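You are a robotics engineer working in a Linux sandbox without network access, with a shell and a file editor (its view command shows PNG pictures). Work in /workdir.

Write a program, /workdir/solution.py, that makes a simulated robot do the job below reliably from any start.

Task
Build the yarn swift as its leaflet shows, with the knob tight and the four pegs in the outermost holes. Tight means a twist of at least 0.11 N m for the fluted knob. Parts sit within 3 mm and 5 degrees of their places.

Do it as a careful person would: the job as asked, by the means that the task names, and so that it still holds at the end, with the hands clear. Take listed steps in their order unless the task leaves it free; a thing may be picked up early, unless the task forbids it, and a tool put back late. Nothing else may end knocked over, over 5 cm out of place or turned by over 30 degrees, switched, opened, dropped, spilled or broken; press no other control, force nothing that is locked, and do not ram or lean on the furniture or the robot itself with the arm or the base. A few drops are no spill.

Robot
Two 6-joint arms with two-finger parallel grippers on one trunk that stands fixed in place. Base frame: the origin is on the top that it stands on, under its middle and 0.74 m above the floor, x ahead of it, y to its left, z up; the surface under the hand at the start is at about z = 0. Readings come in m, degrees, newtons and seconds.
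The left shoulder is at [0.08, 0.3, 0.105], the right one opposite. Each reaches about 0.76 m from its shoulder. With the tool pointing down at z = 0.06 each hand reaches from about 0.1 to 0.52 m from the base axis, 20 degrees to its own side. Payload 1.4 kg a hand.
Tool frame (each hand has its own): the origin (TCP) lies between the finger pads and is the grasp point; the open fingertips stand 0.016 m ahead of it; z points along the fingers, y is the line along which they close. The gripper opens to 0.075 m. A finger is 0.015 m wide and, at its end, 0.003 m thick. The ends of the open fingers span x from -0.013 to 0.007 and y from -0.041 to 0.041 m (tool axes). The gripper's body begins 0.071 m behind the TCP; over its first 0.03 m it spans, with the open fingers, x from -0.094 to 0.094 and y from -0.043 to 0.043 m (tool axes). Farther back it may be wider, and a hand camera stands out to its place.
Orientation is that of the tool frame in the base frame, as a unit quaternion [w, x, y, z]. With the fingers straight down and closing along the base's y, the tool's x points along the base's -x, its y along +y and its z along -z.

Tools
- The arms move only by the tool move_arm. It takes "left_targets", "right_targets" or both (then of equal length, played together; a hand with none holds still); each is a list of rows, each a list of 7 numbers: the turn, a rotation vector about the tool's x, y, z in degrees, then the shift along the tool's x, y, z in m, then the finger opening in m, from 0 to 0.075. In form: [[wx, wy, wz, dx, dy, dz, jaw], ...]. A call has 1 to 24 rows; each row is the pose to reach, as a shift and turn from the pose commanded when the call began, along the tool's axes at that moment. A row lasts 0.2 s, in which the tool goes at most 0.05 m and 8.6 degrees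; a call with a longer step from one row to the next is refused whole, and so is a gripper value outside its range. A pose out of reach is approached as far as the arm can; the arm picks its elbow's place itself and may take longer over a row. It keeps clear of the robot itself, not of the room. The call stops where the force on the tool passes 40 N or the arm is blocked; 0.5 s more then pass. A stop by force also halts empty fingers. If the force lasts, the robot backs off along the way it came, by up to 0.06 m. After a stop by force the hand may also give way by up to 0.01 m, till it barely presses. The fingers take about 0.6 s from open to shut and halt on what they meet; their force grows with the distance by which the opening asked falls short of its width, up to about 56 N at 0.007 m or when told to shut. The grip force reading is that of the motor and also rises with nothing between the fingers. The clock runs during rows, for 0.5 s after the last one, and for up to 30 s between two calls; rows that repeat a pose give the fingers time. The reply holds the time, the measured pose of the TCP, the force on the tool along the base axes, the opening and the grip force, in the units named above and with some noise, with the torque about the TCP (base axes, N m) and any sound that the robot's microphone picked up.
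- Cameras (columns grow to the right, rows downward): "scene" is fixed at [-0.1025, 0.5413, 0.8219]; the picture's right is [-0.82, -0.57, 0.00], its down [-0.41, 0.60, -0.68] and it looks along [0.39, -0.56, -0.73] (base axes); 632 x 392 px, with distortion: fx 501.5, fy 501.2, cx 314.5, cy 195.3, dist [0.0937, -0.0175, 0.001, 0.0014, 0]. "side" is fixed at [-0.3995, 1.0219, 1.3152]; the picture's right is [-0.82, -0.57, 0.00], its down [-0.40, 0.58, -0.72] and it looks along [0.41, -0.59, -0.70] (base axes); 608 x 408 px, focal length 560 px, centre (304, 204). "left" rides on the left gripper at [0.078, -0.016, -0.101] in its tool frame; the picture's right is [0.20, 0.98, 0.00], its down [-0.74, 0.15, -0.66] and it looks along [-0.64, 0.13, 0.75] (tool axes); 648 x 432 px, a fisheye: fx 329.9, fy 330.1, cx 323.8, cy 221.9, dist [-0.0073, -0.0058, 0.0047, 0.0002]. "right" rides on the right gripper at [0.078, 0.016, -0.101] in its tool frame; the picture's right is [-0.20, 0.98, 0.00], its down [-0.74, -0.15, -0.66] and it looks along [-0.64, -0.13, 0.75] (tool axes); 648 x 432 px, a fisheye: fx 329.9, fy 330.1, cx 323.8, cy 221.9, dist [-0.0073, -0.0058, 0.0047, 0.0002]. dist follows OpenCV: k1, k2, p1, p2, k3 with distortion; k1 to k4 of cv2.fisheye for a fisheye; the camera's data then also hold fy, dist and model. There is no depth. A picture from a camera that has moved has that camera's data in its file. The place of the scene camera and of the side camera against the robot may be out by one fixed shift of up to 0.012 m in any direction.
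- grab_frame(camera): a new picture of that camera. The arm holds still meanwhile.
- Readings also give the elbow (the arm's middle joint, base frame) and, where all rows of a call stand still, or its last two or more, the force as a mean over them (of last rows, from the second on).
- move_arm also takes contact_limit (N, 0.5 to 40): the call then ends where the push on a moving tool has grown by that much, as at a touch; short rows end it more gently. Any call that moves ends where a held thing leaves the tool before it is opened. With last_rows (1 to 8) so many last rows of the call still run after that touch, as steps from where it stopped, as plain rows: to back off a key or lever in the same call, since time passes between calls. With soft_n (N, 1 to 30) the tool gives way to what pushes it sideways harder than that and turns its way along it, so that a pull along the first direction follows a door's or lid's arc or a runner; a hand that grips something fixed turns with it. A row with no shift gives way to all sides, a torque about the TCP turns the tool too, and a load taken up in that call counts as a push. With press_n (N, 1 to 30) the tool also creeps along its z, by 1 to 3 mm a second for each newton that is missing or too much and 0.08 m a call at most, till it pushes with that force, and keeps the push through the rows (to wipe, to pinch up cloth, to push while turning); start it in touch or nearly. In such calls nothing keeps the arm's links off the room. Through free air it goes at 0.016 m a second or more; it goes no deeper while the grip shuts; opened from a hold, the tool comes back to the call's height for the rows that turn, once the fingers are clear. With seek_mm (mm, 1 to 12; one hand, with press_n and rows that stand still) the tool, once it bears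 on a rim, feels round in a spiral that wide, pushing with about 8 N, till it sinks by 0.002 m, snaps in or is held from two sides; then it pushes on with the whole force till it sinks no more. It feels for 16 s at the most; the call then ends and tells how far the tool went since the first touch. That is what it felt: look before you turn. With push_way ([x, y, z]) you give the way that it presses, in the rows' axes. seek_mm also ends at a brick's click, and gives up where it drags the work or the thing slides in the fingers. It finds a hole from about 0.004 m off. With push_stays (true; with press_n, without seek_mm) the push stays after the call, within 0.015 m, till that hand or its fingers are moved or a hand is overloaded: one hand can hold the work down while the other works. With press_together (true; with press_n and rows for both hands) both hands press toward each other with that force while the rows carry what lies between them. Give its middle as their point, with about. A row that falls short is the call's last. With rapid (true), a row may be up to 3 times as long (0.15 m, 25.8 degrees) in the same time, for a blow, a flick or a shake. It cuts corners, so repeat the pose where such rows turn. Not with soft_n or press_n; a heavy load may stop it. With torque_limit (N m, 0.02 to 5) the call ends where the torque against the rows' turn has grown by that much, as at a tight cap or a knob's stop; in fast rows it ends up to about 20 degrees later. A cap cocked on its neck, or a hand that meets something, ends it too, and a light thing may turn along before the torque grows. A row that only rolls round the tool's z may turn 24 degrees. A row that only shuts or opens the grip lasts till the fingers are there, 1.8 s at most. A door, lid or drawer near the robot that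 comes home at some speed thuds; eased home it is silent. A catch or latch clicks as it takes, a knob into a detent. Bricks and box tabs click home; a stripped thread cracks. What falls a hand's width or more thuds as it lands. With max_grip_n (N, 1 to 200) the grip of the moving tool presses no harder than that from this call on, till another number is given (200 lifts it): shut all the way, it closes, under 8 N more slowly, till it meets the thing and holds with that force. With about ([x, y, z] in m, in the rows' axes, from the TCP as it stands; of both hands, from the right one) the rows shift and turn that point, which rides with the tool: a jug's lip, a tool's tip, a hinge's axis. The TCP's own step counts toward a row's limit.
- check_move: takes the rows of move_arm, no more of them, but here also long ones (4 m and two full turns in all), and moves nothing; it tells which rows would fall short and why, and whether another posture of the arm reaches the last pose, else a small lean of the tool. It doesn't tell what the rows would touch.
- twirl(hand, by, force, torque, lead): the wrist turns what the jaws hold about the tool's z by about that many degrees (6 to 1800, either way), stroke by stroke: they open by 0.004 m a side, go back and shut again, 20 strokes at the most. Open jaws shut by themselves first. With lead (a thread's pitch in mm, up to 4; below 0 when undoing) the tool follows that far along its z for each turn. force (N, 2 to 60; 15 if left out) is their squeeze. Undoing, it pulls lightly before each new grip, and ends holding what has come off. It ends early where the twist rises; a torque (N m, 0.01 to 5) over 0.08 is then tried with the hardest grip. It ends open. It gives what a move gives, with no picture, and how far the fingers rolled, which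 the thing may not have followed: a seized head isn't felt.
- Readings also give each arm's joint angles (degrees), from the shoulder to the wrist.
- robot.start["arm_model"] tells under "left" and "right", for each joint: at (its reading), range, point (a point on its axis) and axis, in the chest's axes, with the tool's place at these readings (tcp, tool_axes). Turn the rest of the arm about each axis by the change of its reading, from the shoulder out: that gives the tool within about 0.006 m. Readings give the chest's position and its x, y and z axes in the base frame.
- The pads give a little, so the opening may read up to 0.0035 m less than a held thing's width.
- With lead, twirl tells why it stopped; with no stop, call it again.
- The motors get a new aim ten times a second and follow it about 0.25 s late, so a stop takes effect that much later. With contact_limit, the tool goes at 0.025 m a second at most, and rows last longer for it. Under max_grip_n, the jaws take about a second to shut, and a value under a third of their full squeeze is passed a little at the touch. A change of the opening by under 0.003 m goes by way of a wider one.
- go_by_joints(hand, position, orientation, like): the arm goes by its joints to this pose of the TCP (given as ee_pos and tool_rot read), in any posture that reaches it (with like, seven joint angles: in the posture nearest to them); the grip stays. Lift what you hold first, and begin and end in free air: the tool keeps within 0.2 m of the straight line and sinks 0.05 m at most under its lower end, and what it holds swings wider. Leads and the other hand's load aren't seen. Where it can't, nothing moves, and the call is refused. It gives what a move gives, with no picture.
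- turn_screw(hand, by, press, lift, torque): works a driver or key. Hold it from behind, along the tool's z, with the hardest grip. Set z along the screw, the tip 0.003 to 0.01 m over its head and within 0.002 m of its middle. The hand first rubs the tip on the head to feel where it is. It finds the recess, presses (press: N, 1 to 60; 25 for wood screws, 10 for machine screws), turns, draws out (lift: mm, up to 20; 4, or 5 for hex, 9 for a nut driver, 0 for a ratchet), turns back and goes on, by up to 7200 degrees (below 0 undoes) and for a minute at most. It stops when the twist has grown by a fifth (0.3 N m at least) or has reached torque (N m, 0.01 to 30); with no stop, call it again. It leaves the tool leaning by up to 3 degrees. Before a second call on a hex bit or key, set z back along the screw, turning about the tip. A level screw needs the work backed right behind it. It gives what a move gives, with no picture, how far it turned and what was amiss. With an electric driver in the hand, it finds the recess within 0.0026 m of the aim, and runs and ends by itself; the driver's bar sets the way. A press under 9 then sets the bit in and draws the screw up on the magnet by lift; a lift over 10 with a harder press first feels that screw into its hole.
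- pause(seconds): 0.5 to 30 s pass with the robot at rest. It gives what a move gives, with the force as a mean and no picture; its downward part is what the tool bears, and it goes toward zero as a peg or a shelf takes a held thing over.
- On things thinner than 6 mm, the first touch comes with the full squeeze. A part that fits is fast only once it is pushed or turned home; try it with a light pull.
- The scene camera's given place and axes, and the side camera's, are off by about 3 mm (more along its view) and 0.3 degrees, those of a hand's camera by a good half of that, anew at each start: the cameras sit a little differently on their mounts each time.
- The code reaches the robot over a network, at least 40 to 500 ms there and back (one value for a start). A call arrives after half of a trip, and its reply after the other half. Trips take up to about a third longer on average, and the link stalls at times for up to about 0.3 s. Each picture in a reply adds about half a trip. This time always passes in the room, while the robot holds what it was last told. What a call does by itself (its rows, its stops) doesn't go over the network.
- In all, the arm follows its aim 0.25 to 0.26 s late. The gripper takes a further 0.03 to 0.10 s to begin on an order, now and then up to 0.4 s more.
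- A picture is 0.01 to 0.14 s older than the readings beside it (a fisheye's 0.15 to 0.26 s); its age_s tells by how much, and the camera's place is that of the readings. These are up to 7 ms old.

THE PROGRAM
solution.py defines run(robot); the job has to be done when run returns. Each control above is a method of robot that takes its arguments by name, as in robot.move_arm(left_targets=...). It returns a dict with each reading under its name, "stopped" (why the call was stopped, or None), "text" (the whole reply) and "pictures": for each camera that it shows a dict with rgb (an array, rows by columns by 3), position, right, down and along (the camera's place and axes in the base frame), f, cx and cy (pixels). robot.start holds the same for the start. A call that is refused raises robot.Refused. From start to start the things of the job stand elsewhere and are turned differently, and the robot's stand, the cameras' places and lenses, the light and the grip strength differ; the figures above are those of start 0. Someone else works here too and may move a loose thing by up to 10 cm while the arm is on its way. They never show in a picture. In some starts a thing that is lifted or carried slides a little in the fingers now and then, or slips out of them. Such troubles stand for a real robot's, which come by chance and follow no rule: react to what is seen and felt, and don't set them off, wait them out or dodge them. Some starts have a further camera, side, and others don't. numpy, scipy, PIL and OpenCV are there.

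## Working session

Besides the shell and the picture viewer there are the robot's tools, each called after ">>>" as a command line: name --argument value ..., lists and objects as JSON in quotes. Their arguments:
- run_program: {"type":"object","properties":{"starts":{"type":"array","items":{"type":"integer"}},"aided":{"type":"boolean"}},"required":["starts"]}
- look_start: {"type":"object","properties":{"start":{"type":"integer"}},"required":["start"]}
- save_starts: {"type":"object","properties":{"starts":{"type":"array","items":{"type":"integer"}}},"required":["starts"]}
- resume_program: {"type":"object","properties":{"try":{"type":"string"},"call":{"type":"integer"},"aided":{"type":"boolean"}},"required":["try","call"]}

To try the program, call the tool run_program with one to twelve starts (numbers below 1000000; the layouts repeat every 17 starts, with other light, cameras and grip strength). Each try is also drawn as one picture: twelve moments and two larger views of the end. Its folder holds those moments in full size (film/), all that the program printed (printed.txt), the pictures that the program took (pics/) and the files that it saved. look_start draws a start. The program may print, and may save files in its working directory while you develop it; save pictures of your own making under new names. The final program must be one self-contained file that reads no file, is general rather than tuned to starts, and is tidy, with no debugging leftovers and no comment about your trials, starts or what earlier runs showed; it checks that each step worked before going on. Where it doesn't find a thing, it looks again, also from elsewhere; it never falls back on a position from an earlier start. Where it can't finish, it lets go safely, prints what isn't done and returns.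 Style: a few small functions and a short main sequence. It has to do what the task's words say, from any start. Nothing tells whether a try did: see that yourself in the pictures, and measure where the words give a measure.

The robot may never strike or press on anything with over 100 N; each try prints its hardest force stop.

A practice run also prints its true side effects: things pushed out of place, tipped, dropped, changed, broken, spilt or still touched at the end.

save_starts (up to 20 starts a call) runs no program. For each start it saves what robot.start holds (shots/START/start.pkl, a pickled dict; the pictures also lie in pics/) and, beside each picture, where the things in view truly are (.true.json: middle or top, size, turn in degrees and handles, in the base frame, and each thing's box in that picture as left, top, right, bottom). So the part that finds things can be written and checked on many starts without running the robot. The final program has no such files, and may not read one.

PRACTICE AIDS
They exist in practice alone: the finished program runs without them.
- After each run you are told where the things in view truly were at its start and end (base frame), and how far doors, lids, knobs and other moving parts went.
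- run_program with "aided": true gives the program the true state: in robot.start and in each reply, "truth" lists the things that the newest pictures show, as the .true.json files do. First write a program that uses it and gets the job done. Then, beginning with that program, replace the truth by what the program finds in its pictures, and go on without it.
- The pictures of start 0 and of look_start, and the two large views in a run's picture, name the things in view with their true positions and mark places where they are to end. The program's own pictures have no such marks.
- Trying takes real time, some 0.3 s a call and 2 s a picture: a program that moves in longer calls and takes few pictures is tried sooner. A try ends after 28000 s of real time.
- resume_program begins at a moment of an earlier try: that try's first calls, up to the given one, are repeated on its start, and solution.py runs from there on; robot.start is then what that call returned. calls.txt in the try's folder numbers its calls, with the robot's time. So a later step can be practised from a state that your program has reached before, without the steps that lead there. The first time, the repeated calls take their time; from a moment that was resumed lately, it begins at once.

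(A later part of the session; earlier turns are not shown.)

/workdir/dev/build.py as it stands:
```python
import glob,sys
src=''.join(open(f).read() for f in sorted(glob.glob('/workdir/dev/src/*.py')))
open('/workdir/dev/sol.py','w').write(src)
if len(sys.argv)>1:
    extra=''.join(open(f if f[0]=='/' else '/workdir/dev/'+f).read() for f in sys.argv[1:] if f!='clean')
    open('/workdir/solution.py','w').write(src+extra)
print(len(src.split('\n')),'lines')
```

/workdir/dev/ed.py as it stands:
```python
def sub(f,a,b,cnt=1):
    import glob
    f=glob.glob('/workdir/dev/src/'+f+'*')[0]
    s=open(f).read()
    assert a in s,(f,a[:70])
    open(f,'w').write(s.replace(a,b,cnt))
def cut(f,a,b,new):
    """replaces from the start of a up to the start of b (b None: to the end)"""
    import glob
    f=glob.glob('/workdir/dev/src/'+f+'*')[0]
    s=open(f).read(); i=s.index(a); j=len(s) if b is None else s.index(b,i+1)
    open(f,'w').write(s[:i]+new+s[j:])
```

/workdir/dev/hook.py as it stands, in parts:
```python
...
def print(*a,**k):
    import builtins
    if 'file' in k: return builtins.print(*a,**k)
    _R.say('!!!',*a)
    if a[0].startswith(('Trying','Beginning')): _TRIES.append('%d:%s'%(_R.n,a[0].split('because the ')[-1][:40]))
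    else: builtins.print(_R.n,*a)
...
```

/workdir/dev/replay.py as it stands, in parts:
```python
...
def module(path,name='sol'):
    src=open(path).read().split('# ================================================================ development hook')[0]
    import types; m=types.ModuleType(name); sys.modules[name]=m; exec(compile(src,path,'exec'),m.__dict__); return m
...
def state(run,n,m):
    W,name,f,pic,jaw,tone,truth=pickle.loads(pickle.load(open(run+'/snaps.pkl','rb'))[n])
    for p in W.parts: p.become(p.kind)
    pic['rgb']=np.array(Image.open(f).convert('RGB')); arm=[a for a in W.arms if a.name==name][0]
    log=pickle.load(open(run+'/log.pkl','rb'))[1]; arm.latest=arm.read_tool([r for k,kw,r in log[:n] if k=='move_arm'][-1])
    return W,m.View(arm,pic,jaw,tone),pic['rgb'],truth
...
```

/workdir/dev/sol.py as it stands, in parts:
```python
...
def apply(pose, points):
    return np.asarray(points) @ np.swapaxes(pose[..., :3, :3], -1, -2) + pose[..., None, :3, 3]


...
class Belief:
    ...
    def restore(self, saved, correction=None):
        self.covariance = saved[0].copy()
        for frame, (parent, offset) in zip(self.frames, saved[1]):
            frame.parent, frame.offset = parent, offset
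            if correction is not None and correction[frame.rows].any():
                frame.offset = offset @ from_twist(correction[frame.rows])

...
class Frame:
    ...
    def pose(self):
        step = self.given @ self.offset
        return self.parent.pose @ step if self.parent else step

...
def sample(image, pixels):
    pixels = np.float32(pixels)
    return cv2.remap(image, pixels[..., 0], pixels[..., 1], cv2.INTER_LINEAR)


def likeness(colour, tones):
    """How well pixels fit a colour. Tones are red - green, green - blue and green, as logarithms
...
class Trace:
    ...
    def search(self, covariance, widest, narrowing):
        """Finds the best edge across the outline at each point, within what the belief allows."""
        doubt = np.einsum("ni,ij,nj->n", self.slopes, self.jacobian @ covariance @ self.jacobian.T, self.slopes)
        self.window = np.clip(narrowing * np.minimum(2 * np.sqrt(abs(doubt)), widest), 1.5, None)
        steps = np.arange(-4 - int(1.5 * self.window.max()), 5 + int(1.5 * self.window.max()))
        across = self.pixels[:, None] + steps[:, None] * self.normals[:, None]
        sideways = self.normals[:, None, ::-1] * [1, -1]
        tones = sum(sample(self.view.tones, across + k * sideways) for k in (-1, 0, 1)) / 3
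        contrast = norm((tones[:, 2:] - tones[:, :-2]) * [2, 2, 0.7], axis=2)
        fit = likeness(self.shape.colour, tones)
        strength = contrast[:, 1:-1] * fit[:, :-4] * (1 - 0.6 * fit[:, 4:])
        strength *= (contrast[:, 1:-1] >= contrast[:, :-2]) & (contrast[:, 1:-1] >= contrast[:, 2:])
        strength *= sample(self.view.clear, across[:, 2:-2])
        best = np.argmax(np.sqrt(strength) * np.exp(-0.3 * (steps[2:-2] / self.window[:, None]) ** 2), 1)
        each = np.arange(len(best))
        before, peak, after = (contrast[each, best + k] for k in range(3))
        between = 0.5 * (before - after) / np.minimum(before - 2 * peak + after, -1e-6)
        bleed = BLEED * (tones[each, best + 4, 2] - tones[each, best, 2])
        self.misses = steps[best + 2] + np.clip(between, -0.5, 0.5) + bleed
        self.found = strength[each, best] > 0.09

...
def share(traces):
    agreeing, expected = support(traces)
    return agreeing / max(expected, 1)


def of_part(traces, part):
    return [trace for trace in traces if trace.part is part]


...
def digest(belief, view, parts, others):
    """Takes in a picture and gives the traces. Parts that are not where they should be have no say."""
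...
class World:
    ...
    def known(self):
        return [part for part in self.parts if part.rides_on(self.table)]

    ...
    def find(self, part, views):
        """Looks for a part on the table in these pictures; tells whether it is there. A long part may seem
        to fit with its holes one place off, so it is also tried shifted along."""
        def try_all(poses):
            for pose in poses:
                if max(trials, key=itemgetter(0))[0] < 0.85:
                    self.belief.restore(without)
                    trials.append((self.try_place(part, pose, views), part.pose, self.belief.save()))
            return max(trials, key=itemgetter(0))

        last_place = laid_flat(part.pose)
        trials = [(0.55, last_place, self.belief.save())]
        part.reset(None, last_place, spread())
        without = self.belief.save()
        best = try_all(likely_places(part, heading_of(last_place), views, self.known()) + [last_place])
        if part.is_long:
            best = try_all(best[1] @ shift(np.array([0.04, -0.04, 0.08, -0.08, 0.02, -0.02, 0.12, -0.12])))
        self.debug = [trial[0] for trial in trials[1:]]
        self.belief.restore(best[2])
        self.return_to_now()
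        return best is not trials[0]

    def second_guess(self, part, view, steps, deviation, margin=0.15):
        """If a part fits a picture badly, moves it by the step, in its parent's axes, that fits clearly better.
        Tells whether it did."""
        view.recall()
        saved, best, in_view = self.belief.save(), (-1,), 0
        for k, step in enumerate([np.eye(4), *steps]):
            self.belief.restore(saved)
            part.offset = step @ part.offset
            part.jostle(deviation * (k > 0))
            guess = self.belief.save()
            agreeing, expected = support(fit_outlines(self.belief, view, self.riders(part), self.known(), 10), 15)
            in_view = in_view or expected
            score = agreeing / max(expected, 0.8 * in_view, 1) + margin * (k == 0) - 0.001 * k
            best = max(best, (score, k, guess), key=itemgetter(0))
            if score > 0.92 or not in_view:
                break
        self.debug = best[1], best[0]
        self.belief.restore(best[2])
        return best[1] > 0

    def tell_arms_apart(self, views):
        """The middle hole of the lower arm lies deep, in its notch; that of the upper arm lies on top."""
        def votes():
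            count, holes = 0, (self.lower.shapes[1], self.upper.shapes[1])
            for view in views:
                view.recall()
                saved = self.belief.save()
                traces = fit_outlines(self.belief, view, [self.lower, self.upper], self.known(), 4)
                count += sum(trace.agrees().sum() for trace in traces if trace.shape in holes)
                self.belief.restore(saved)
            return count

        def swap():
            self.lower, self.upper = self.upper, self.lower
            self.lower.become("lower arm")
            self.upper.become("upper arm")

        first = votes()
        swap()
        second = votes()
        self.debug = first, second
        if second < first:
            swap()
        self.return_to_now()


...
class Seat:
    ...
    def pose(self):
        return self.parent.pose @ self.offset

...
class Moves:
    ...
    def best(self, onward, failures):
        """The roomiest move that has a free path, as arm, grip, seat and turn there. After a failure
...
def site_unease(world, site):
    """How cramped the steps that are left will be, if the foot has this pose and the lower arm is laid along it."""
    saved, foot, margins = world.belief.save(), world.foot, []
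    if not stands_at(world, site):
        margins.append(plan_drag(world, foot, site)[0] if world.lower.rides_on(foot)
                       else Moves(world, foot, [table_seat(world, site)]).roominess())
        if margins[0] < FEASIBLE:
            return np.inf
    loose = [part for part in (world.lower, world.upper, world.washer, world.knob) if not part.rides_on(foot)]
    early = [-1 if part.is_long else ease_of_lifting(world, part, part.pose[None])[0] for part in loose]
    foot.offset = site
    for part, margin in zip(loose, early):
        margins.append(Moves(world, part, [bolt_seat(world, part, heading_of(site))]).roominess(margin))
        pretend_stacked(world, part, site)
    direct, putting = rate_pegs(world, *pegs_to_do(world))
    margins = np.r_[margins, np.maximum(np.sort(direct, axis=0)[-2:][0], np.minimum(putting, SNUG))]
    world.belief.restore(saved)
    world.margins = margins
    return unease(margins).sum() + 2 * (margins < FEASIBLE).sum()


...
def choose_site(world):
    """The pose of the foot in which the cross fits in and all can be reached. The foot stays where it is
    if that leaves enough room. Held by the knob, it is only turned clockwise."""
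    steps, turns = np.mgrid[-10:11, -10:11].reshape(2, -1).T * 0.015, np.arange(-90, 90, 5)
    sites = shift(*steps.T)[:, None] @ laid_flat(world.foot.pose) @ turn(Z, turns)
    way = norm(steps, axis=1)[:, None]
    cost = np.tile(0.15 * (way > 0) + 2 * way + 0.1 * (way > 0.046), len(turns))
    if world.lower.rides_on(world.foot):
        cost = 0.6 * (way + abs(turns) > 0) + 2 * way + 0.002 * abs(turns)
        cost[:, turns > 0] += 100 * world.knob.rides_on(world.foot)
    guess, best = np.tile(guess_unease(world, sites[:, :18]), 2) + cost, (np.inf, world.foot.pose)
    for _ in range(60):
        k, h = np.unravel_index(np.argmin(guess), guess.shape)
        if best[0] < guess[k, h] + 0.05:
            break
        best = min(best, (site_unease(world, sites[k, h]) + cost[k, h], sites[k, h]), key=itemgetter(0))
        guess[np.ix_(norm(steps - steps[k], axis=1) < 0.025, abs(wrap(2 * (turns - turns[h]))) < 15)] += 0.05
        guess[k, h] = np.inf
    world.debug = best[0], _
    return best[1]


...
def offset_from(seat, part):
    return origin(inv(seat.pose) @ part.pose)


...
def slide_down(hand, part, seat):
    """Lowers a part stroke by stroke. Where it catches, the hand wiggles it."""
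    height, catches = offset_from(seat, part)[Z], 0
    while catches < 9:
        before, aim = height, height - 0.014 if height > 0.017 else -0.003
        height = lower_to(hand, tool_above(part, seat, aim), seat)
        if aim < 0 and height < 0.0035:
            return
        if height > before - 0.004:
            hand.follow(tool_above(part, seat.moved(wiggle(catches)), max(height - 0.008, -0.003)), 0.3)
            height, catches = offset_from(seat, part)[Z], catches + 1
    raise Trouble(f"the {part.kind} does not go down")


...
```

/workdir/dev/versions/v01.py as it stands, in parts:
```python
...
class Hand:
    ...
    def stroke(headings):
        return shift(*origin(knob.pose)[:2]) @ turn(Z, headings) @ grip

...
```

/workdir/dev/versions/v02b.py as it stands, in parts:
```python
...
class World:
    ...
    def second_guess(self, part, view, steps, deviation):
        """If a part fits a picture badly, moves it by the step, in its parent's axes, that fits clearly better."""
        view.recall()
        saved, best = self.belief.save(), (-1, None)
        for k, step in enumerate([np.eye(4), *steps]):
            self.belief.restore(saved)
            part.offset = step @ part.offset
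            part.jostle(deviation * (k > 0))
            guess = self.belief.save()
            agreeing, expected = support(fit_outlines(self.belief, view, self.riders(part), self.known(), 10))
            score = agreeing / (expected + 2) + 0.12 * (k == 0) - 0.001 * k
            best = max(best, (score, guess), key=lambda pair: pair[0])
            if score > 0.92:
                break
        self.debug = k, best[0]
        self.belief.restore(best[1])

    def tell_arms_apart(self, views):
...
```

View /tmp/s1.png

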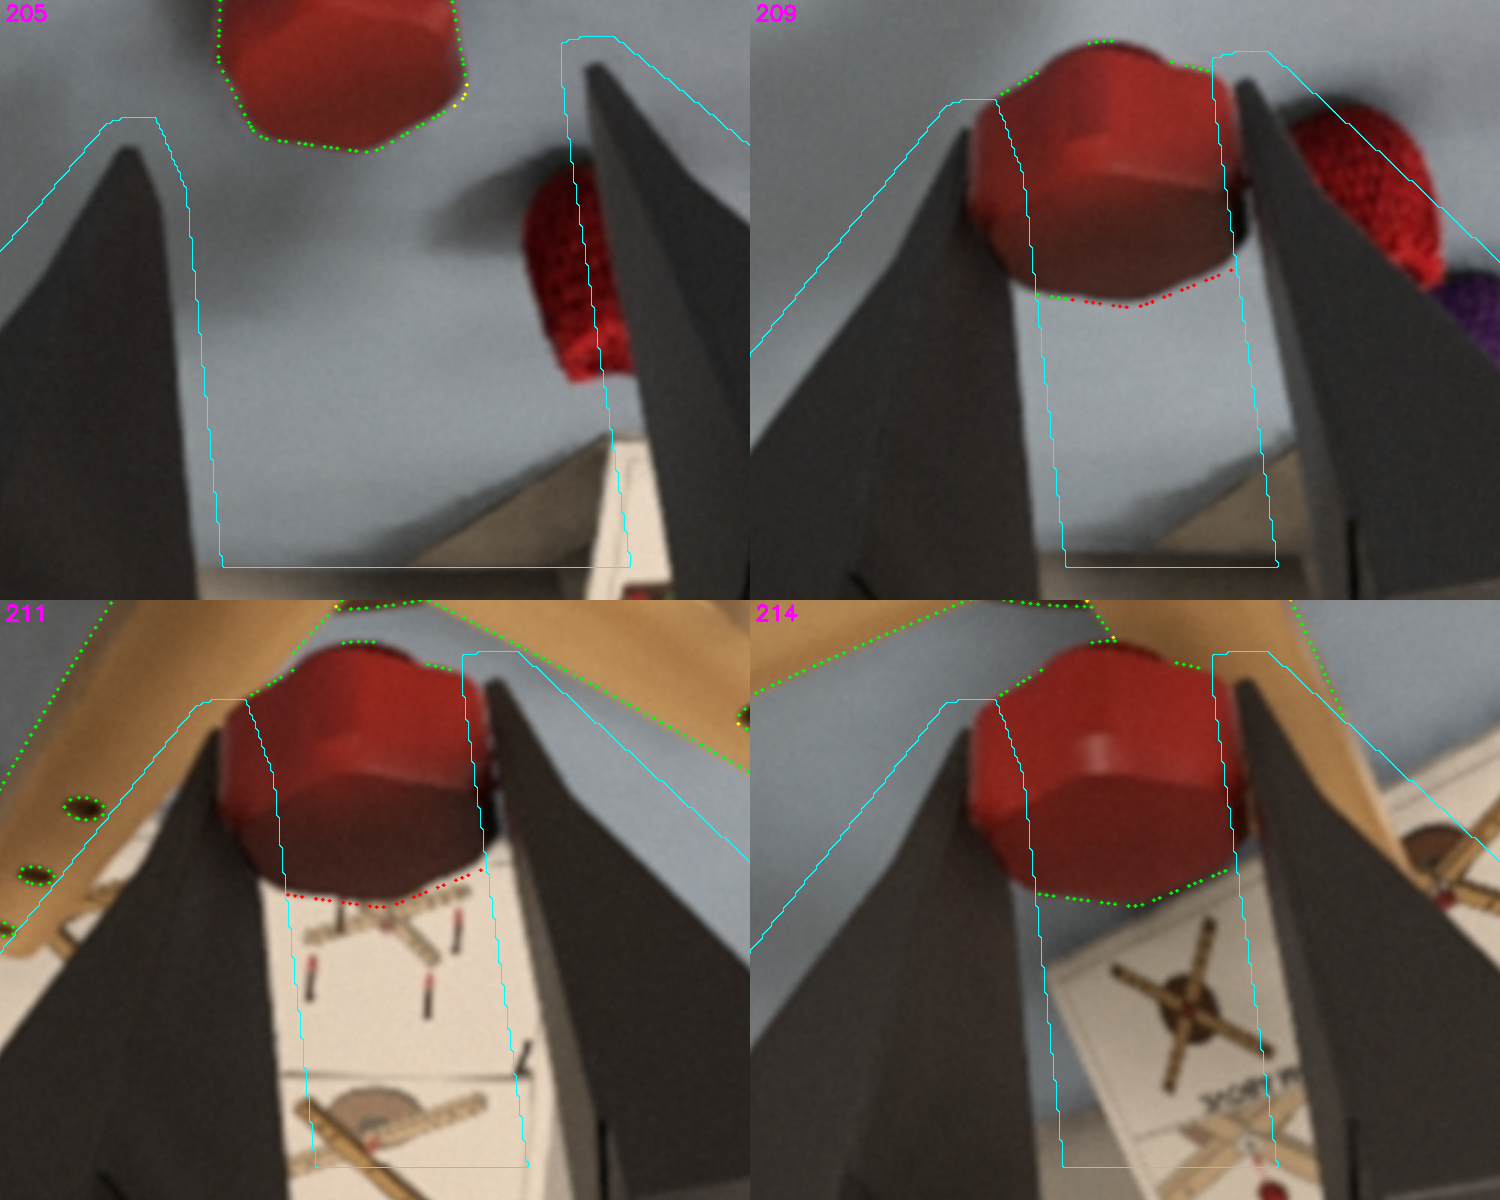

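View /tmp/s3.png

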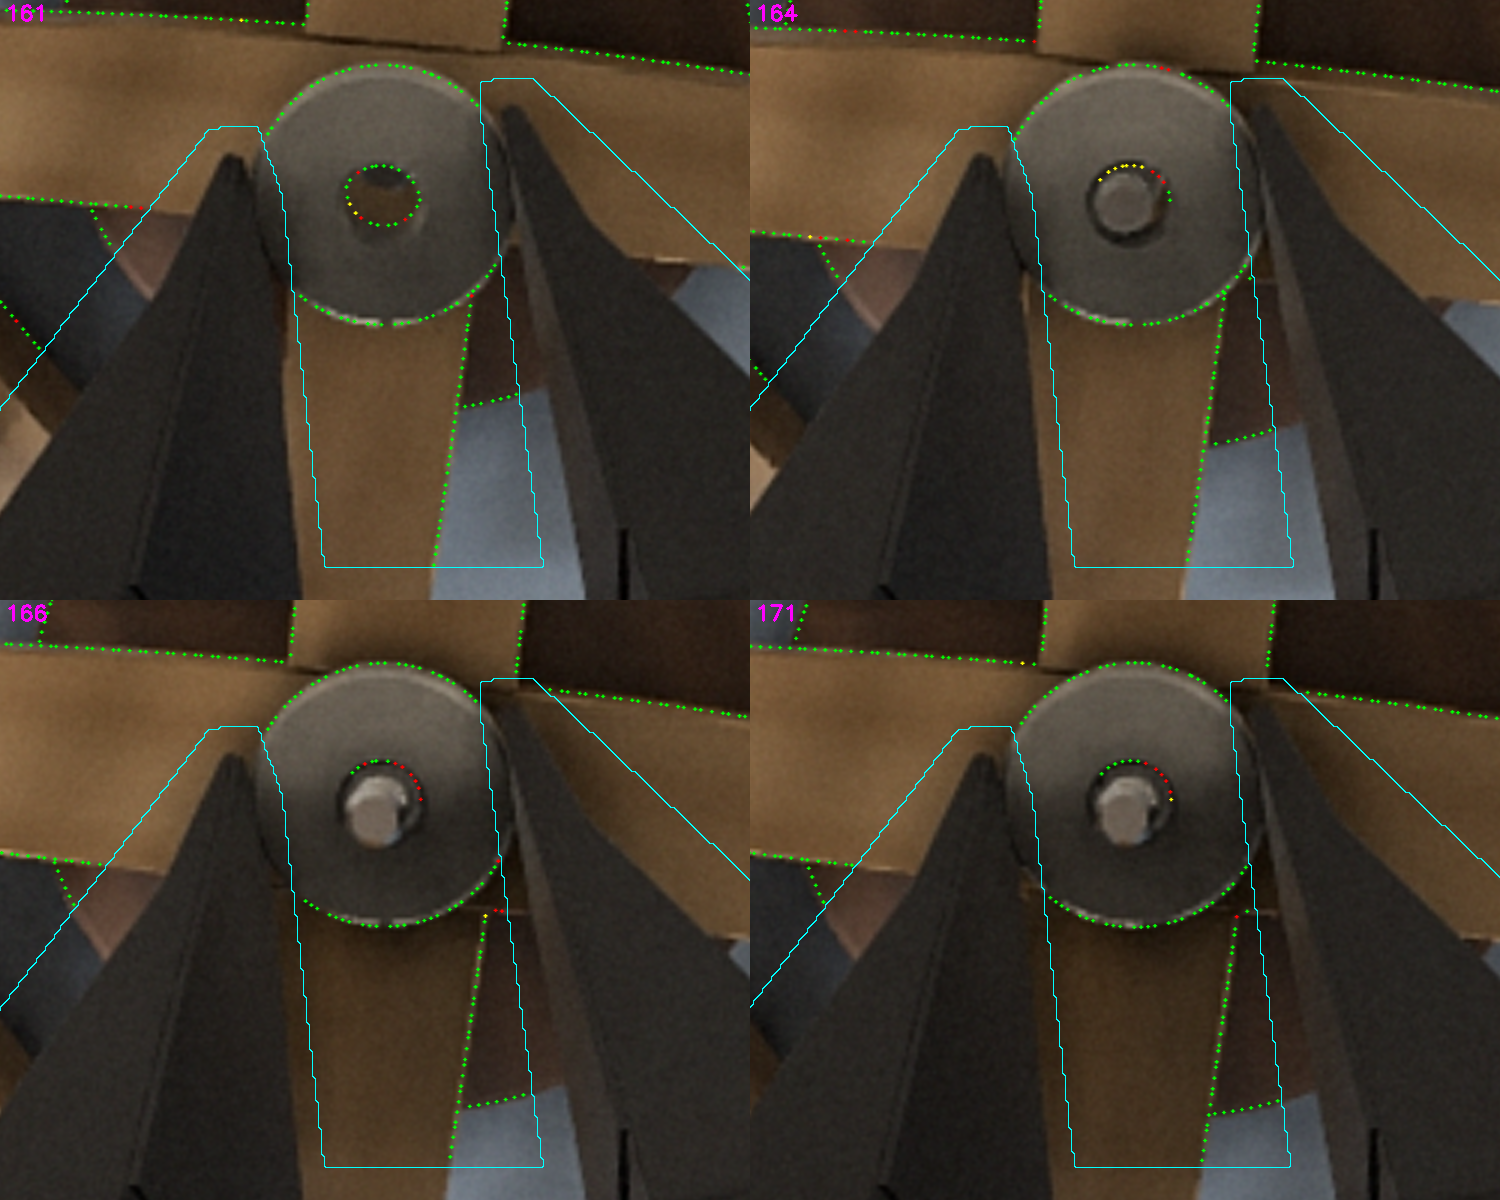

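```bash
cd /workdir/dev; export OMP_NUM_THREADS=1 OPENBLAS_NUM_THREADS=1; cat > t_red.py <<'E'
from replay import *
m=module('sol.py')
for run,ns in (('027_start52',[209,211,214]),('027_start57',[184,186,191,194])):
  for n in ns:
    W,v,rgb,truth=state('/workdir/runs/'+run,n,m); T=m.digest(W.belief,v,W.known(),W.known())
    for t in T:
        if t.part is W.knob and len(t.points)>12:
            bad=~t.found
            for k in (-2,-3,-5):
                px=t.pixels+k*t.normals; to=m.sample(v.tones,px[None])[0]; c=m.sample(np.float32(rgb),px[None])[0]
                if bad.any(): print(run,n,k,'bad',bad.sum(),np.median(to[bad],0),np.median(c[bad],0),'good',np.median(to[~bad],0),np.median(c[~bad],0))
E
python t_red.py
```

```text
027_start52 209 -2 bad 19 [ 0.1568  0.036  -0.51  ] [92.3447 80.8779 79.6572] good [ 0.636   0.054  -0.8224] [89.1719 54.0273 51.4717]
027_start52 209 -3 bad 19 [ 0.2956  0.0794 -0.8483] [72.0254 52.1816 49.4189] good [ 0.8251  0.0937 -1.0738] [90.125  39.3887 35.4824]
027_start52 209 -5 bad 19 [ 0.4843  0.1609 -1.1327] [67.4688 39.8125 33.334 ] good [ 0.9103  0.1212 -1.2076] [93.6562 36.6855 32.2939]
027_start52 211 -2 bad 23 [ 0.2724  0.1632 -0.5072] [97.7852 75.4844 57.3906] good [ 0.8666  0.1372 -0.9845] [97.9375 41.2432 36.4893]
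027_start52 211 -3 bad 23 [ 0.3793  0.1874 -0.8807] [69.625  45.8984 36.2969] good [ 0.9662  0.1904 -1.1859] [96.98   33.186  27.8926]
027_start52 211 -5 bad 23 [ 0.4755  0.1918 -1.0975] [63.3359 37.125  30.1562] good [ 1.0218  0.1857 -1.242 ] [96.9854 32.0835 26.4995]
027_start57 184 -2 bad 22 [0.2514 0.1287 0.0635] [132.0996 129.2827 128.7139] good [ 0.6301  0.0536 -0.8651] [72.8574 42.8491 46.3608]
027_start57 184 -3 bad 22 [0.2386 0.1082 0.2742] [167.1396 162.1748 165.1978] good [ 0.8142  0.0748 -1.0557] [73.1406 34.1367 35.9717]
027_start57 184 -5 bad 22 [0.2227 0.0975 0.3821] [182.2725 177.25   181.5059] good [ 0.8995  0.1078 -1.1221] [75.8594 33.2656 33.5479]
027_start57 186 -2 bad 18 [ 0.3257  0.1485 -0.5528] [112.6094  93.3164  89.8965] good [ 0.7843  0.1242 -1.0756] [100.3975  49.02    42.3579]
027_start57 186 -3 bad 18 [ 0.3855  0.1501 -0.5861] [108.8594  88.8896  85.5361] good [ 0.8947  0.1261 -1.2002] [100.1328  43.0703  40.8389]
027_start57 186 -5 bad 18 [ 0.4122  0.1548 -0.62  ] [105.2188  85.2139  82.1724] good [ 0.9476  0.1568 -1.2474] [101.8164  41.5586  40.2031]
027_start57 191 -2 bad 22 [ 0.3594  0.1278 -0.5232] [115.4336  99.7422  98.707 ] good [ 0.8864  0.2102 -1.3351] [88.3213 40.0293 37.1953]
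027_start57 191 -3 bad 22 [ 0.3869  0.1445 -0.5875] [111.7969  91.9248  89.7866] good [ 0.954   0.1544 -1.307 ] [98.1084 41.4844 39.7617]
027_start57 191 -5 bad 22 [ 0.3925  0.1587 -0.6444] [107.8545  87.1313  83.7178] good [ 0.9775  0.1294 -1.3106] [98.8237 40.8076 39.7607]
027_start57 194 -2 bad 22 [ 0.2869  0.116  -0.5022] [109.9399  94.4531  94.6836] good [ 0.6317  0.3567 -0.897 ] [99.981  61.5132 46.8379]
027_start57 194 -3 bad 22 [ 0.319   0.1366 -0.5627] [107.1484  89.4331  88.1133] good [ 0.8149  0.2621 -1.1577] [88.5938 43.0352 34.9961]
027_start57 194 -5 bad 22 [ 0.3583  0.1564 -0.6025] [102.1558  84.7637  81.4668] good [ 0.9497  0.1348 -1.3521] [86.3286 35.8809 34.6543]
```

View /tmp/s2.png

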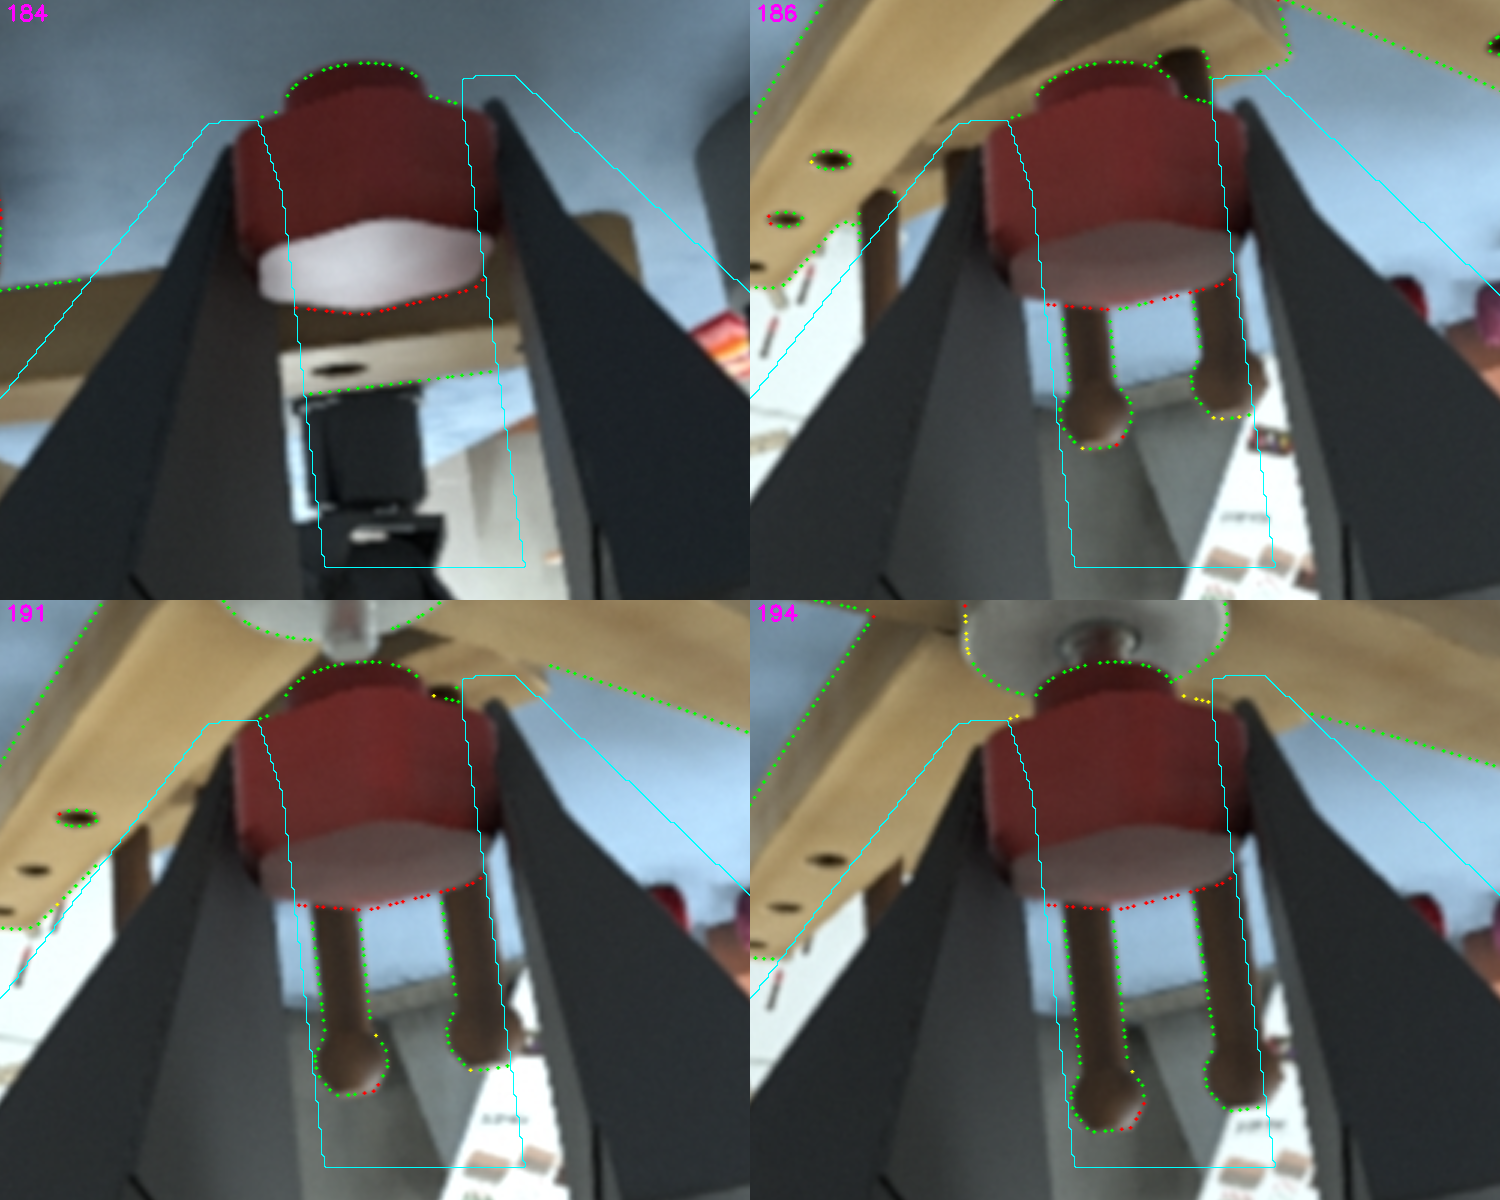

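```bash
cd /workdir/dev; export OMP_NUM_THREADS=1 OPENBLAS_NUM_THREADS=1; python - <<'E'
from ed import *
sub('30','''        fit = likeness(self.shape.colour, tones)
''','''        fit = likeness(self.shape.colour, tones)
        if self.part.kind == "knob" and self.part.parent is self.view.arm.tool:
            fit = np.maximum(fit, 0.4)  # seen from so low, its glossy top mirrors the room
''')
sub('70','''    """Lowers a part stroke by stroke. Where it catches, the hand wiggles it."""
    height, catches = offset_from(seat, part)[Z], 0
''','''    """Lowers a part stroke by stroke. Where it catches, the hand wiggles it. A ring slides the last bit by itself."""
    height, catches = offset_from(seat, part)[Z], 0
    low_enough = 0.007 if part.kind in ("spacer", "washer") else 0.0035
''')
sub('70','if aim < 0 and height < 0.0035:','if aim < 0 and height < low_enough:')
E
python build.py; cat > t_red.py <<'E'
from replay import *
m=module('sol.py')
for run,ns in (('027_start52',[209,211,214]),('027_start57',[184,186,191,194,197,201,204])):
  for n in ns:
    W,v,rgb,truth=state('/workdir/runs/'+run,n,m); T=m.digest(W.belief,v,W.known(),W.known())
    t=[t for t in truth if 'knob' in t['name']][0]
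    print(run,n,'%.2f'%m.share(m.of_part(T,W.knob)),1000*(m.apply(W.knob.pose,[[0,0,0.013]])[0]-t['centre']),np.degrees(np.arccos(W.knob.pose[2,2])),t.get('tilt'))
E
python t_red.py
```

```text
1970 lines
027_start52 209 0.95 [-0.7986 -0.0947  0.7199] 1.3423161574817415 1
027_start52 211 0.97 [-0.0216 -0.4592 -1.2732] 0.7115702827132935 1
027_start52 214 1.00 [ 0.1779 -0.1925 -0.388 ] 0.34546491951599867 1
027_start57 184 0.96 [-2.1692 -0.9433  0.5553] 0.7914756010475464 0
027_start57 186 0.82 [-0.4378  0.163  -0.338 ] 1.4288081785403317 0
027_start57 191 0.80 [-1.4646  0.2462 -0.8436] 0.32347878382075296 1
027_start57 194 0.72 [-0.7403  0.6623 -0.2867] 0.38884892155217715 0
027_start57 197 0.87 [-0.4902 -0.5067  0.2525] 0.937184751753291 1
027_start57 201 0.80 [-0.1519  0.0478 -0.0262] 0.9061750434363166 0
027_start57 204 0.64 [ 0.0744 -0.4783 -0.3638] 0.3726036231684407 0
```

```bash
cd /workdir/dev; python - <<'E'
from ed import *
sub('40','''        self.debug = [trial[0] for trial in trials[1:]]
''','')
sub('40','''        self.debug = best[1], best[0]
        self.belief.restore(best[2])
        return best[1] > 0
''','''        self.belief.restore(best[1])
''')
sub('40','''best = max(best, (score, k, guess), key=itemgetter(0))''','''best = max(best, (score, guess), key=itemgetter(0))''')
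sub('40','''        """If a part fits a picture badly, moves it by the step, in its parent's axes, that fits clearly better.
        Tells whether it did."""''','''        """If a part fits a picture badly, moves it by the step, in its parent's axes, that fits clearly better."""''')
sub('40','''        first = votes()
        swap()
        second = votes()
        self.debug = first, second
        if second < first:
            swap()
''','''        unswapped = votes()
        swap()
        if votes() < unswapped:
            swap()
''')
sub('50','''    world.margins = margins
''','')
sub('50','''    world.debug = best[0], _
''','')
E
python build.py; cat > lint.py <<'E'
import ast,re,sys,collections
src=open('sol.py').read(); tree=ast.parse(src)
for i,l in enumerate(src.split('\n'),1):
    if len(l)>120: print('long',i,len(l),l.strip()[:70])
    if l!=l.rstrip(): print('trailing',i)
loads=collections.Counter(n.id for n in ast.walk(tree) if isinstance(n,ast.Name) and isinstance(n.ctx,ast.Load))
attrs=collections.Counter(n.attr for n in ast.walk(tree) if isinstance(n,ast.Attribute) and isinstance(n.ctx,ast.Load))
for n in tree.body:
    names=[]
    if isinstance(n,(ast.FunctionDef,ast.ClassDef)): names=[n.name]
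    elif isinstance(n,ast.Assign): names=[x.id for t in n.targets for x in ast.walk(t) if isinstance(x,ast.Name)]
    elif isinstance(n,(ast.Import,ast.ImportFrom)): names=[a.asname or a.name for a in n.names]
    for k in names:
        if not loads[k]: print('unused top',k)
for n in ast.walk(tree):
    if isinstance(n,ast.Attribute) and isinstance(n.ctx,ast.Store) and not attrs[n.attr]: print('unused attr',n.attr,n.lineno)
    if isinstance(n,ast.ClassDef):
        for f in n.body:
            if isinstance(f,ast.FunctionDef) and not f.name.startswith('__') and not attrs[f.name]: print('unused method',f.name)
    if isinstance(n,ast.FunctionDef):
        L={x.id for x in ast.walk(n) if isinstance(x,ast.Name) and isinstance(x.ctx,ast.Load)}
        S={x.id for x in ast.walk(n) if isinstance(x,ast.Name) and isinstance(x.ctx,ast.Store)}|{a.arg for a in n.args.args}
        for k in S-L-{'_','self'}: print('unused local',n.name,k)
        if n.end_lineno-n.lineno>24: print('long function',n.name,n.end_lineno-n.lineno+1)
E
python lint.py; grep -n 'debug\|margins' t_dry.py; grep -n '#' sol.py | grep -v -- '-----'
```

```text
1962 lines
long 918 122 near = near[(abs(centres[near, :2] - (low + high)[:2] / 2) < (high - l
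long 1168 122 self.arms, self.grips, self.turns, self.least = world.arms, self.handl
unused top run
36:        t=time.time(); s=ORIG['choose_site'](W); log.append('|%.2f/%d%s'%(*W.debug,'' if stands_at(W,s) else ' mv%d'%(1000*norm(origin(s-W.foot.pose))))); return s
388:BLEED = 0.6  # pixels by which blur carries an edge to its dark side, for each unit of contrast
499:            fit = np.maximum(fit, 0.4)  # seen from so low, its glossy top mirrors the room
1829:WRIST_GIVE, FIRM_TWIST = 5.7, 0.4  # degrees for each N m, and N m
```

```bash
cd /workdir/dev; cat t_dry.py
```

```text
"""kinematic dry run: no pictures, perfect execution. usage: t_dry.py "layouts" [seed: the foot or a part gets moved]"""
import sys; sys.path.insert(0,'/workdir/dev')
from off import *
import sol, inspect
class Mock:
    class Refused(Exception): pass
    def __init__(s,W): s.W=W; s.cmd={}; s.calls=0; s.rows=0; s.start=None; s.width=0.03
    def move_arm(s,left_targets=None,right_targets=None,**kw):
        n='left' if left_targets else 'right'; rows=left_targets or right_targets; assert len(rows)<=24
        P=[np.eye(4)]+[from_twist(np.roll(r[:6],3)) for r in rows]
        for a,b in zip(P,P[1:]):
            t=to_twist(inv(a)@b); assert norm(t[:3])<=0.05 and norm(t[3:])<=8.6,t
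        T=s.cmd[n]=s.cmd[n]@P[-1]; s.calls+=1; s.rows+=len(rows); q=Rotation.from_matrix(T[:3,:3]).as_quat()
        return {n+'_ee_pos':origin(T),n+'_tool_rot':[q[3],*q[:3]],n+'_gripper_width':rows[-1][6] or s.width,'stopped':None}
ORIG={k:getattr(sol,k) for k in ('plan_path','grasp','drag','choose_site','put','watch','turn_knob')}
def shove(W,part,rng):
    for _ in range(300):
        d=rng.uniform(0.03,0.1); a=rng.uniform(0,6.28); pose=shift(d*np.cos(a),d*np.sin(a))@laid_flat(part.pose)@turn(Z,rng.uniform(-30,30))
        reach=min(norm(origin(pose)[:2]-origin(x.stand)[:2]) for x in W.arms)
        if room_for(W,part,pose[None])[0]>0.005 and 0.13<reach<0.5: part.offset=pose; return '%s shoved %d'%(part.kind,1000*d)
def dry(W,seed=None):
    R=Mock(W); hands={}
    for a in W.arms:
        a.park=np.array([0,0.17,0.2,0,30,0]); a.note(a.stand@link_poses(a.readings_at(tool_at(a,HOME)))[-1]); R.cmd[a.name]=a.latest; hands[a]=Hand(R,W,a)
    sol.Hand.look=lambda self:None; l,r=hands.values(); l.partner,r.partner=r,l
    log=[]; rng=np.random.default_rng(seed); event=[None if seed is None else rng.choice(['spacer','lower arm','upper arm','upper arm','washer','knob','peg'])]
    def pp(space,start,goal,jaw,load=None):
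        t=time.time(); r=ORIG['plan_path'](space,start,goal,jaw,load)
        if r is None: log.append('NOPATH(%.0fs)'%(time.time()-t))
        elif r[1]<0.02 and not any(f.function=='has_path' for f in inspect.stack(0)): log.append('%s%d'%('L' if load is not None else 'e',1000*r[1]))
        return r
    def gr(hand,part,grip,h): R.width=h.width-0.0005; log.append(hand.arm.name[0].upper()+':'+part.kind[:3]); return ORIG['grasp'](hand,part,grip,h)
    def dr(W,hands,part,end):
        t=to_twist(inv(part.pose)@end); log.append('DRAG[%d %d %d m%d]'%(1000*t[0],1000*t[1],t[5],1000*plan_drag(W,part,end)[0])); return ORIG['drag'](W,hands,part,end)
    def cs(W):
        t=time.time(); s=ORIG['choose_site'](W); log.append('|%.2f/%d%s'%(*W.debug,'' if stands_at(W,s) else ' mv%d'%(1000*norm(origin(s-W.foot.pose))))); return s
    def put(hand,part,seat):
        if part.kind==event[0] and seat.parent.rides_on(W.foot):
            event[0]=None; hand.travel(tool_above(part,seat,seat.hover)); raise Trouble(shove(W,W.foot,rng))
        return ORIG['put'](hand,part,seat)
    def tk(hand,grip,h):
        W.knob.offset=shift(z=KNOB_SEATED); log.append('stroke%d'%(h[0]-h[-1])); return 1
    sol.plan_path,sol.grasp,sol.drag,sol.choose_site,sol.put,sol.turn_knob=pp,gr,dr,cs,put,tk
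    sol.print=lambda t:log.append('<'+t.split('because ')[-1]+'>'); t0=time.time(); ok=True
    try:
        for name in list(STEPS)[1:]: attempt(W,hands,STEPS[name])
    except Trouble as e: log.append('FAILED '+str(e)); ok=False
    let_go(W,hands)
    return ok,' '.join(log)+' calls %d t %.0f'%(R.calls,time.time()-t0)
if __name__=='__main__':
    for s in eval(sys.argv[1]):
        print(s,dry(pickle.load(open(f'/tmp/w{s}.pkl','rb')),100*int(sys.argv[2])+s if len(sys.argv)>2 else None)[1],flush=True)
```

```bash
cd /workdir/runs; ls -d */ | tr '\n' ' '; echo; for d in */; do if [ -f $d/trace.txt ]; then n=$(grep -c '=== PICK' $d/trace.txt); e=$(grep -E 'left the tool|thud' $d/trace.txt | grep -v '!!!' | cut -c1-60 | tr '\n' '|'); last=$(grep '!!!' $d/trace.txt | tail -2 | head -1 | cut -c1-70); echo "$d picks $n :: $e :: $last"; fi; done
```

```text
002_start0/ 003_start7/ 004_start7/ 005_start7/ 006_start7/ 007_start7/ 008_start7/ 009_start7/ 010_start7/ 011_start7/ 012_start7/ 013_start7/ 014_start7/ 015_start7/ 016_start7/ 017_start17/ 017_start18/ 017_start19/ 017_start20/ 017_start21/ 017_start22/ 018_start23/ 018_start24/ 018_start25/ 018_start26/ 018_start27/ 018_start28/ 018_start29/ 018_start30/ 018_start31/ 018_start32/ 018_start33/ 019_start48/ 020_start34/ 020_start35/ 020_start36/ 020_start37/ 020_start38/ 020_start39/ 020_start40/ 020_start43/ 020_start48/ 020_start49/ 021_start37/ 022_start37/ 023_start51/ 023_start52/ 023_start53/ 023_start54/ 023_start56/ 023_start60/ 024_start54/ 025_start5/ 026_start50/ 026_start52/ 026_start54/ 026_start56/ 027_start52/ 027_start55/ 027_start56/ 027_start57/ 027_start59/ 027_start61/ 027_start63/ 027_start64/ 
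019_start48/ picks 4 ::  :: 
020_start34/ picks 5 ::  :: 367   747 !!! The right hand is not clear, because the right arm was s
020_start35/ picks 8 ::  :: 334   542 !!! Stopped, because the upper arm could not be put in its p
020_start36/ picks 7 :: 223   623 l pick>settle 6 tcp [294.2 334.9 66.8] lag [0.1 -0| :: 260   720 !!! Stopped, because the lower arm could not be put in its p
020_start37/ picks 23 :: 521  1051 l put>set_jaw 3 tcp [488.2 148.0 174.0] lag [-0.1 | :: 663  1246 !!! Stopped, because the peg could not be put in its place. 
020_start38/ picks 13 ::  :: 742  1323 !!! The yarn swift is built.
020_start39/ picks 21 ::  :: 114   488 !!! Stopped, because the lower arm could not be put in its p
020_start40/ picks 12 ::  :: 609  1336 !!! The yarn swift is built.
020_start43/ picks 7 ::  :: 397   728 !!! Stopped, because the upper arm could not be put in its p
020_start48/ picks 7 ::  61   128 r pick>settle 3 tcp [321.3 137.3 62.3] lag [0.1 -1| :: 213   619 !!! Stopped, because the lower arm could not be put in its p
020_start49/ picks 11 ::  :: 481   936 !!! The yarn swift is built.
023_start51/ picks 5 ::  :: 707  1544 !!! The right hand is not clear, because the upper arm could
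023_start52/ picks 4 ::  :: 141   254 !!! Stopped, because no hand can bring the upper arm to its 
023_start53/ picks 10 ::  :: 506   958 !!! The yarn swift is built.
023_start54/ picks 10 ::  :: 619  1377 !!! Stopped, because no hand can bring the peg to its place.
023_start56/ picks 8 :: 260   546 r travel 23 tcp [398.8 -314.0 130.4] lag [48.6 1.5|288   588 r travel 23 tcp [399.7 -320.7 136.5] lag [45.4 7.7| :: 409   937 !!! Stopped, because the upper arm could not be put in its p
023_start60/ picks 6 ::  :: 179   267 !!! Stopped, because no hand can bring the knob to its place
024_start54/ picks 0 ::  :: 318  1036 !!! retries 0 calls 318 sim 1036 real 1093
026_start50/ picks 10 ::  :: 449   829 !!! The yarn swift is built.
026_start52/ picks 32 ::  :: 1101  3162 !!! ^^^^^^^^^^^^^^^^^^
026_start54/ picks 10 ::  :: 465  1020 !!! The yarn swift is built.
026_start56/ picks 2 ::  ::  93   152 !!! Stopped, because no hand can bring the lower arm to its 
027_start52/ picks 13 ::  :: 504   873 !!! The yarn swift is built.
027_start55/ picks 10 ::  :: 447   857 !!! The yarn swift is built.
027_start56/ picks 10 ::  :: 432   821 !!! The yarn swift is built.
027_start57/ picks 11 ::  :: 495   936 !!! The yarn swift is built.
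027_start59/ picks 9 ::  :: 521  1098 !!! The yarn swift is built.
027_start61/ picks 10 ::  :: 518  1198 !!! ve(part, seat, seat.entry + above), tolerance, origin(pa
027_start63/ picks 11 :: 101   222 l pick>settle 6 tcp [433.0 293.3 65.1] lag [0.0 -0| :: 481  1017 !!! The yarn swift is built.
027_start64/ picks 12 ::  :: 457   816 !!! The yarn swift is built.
```

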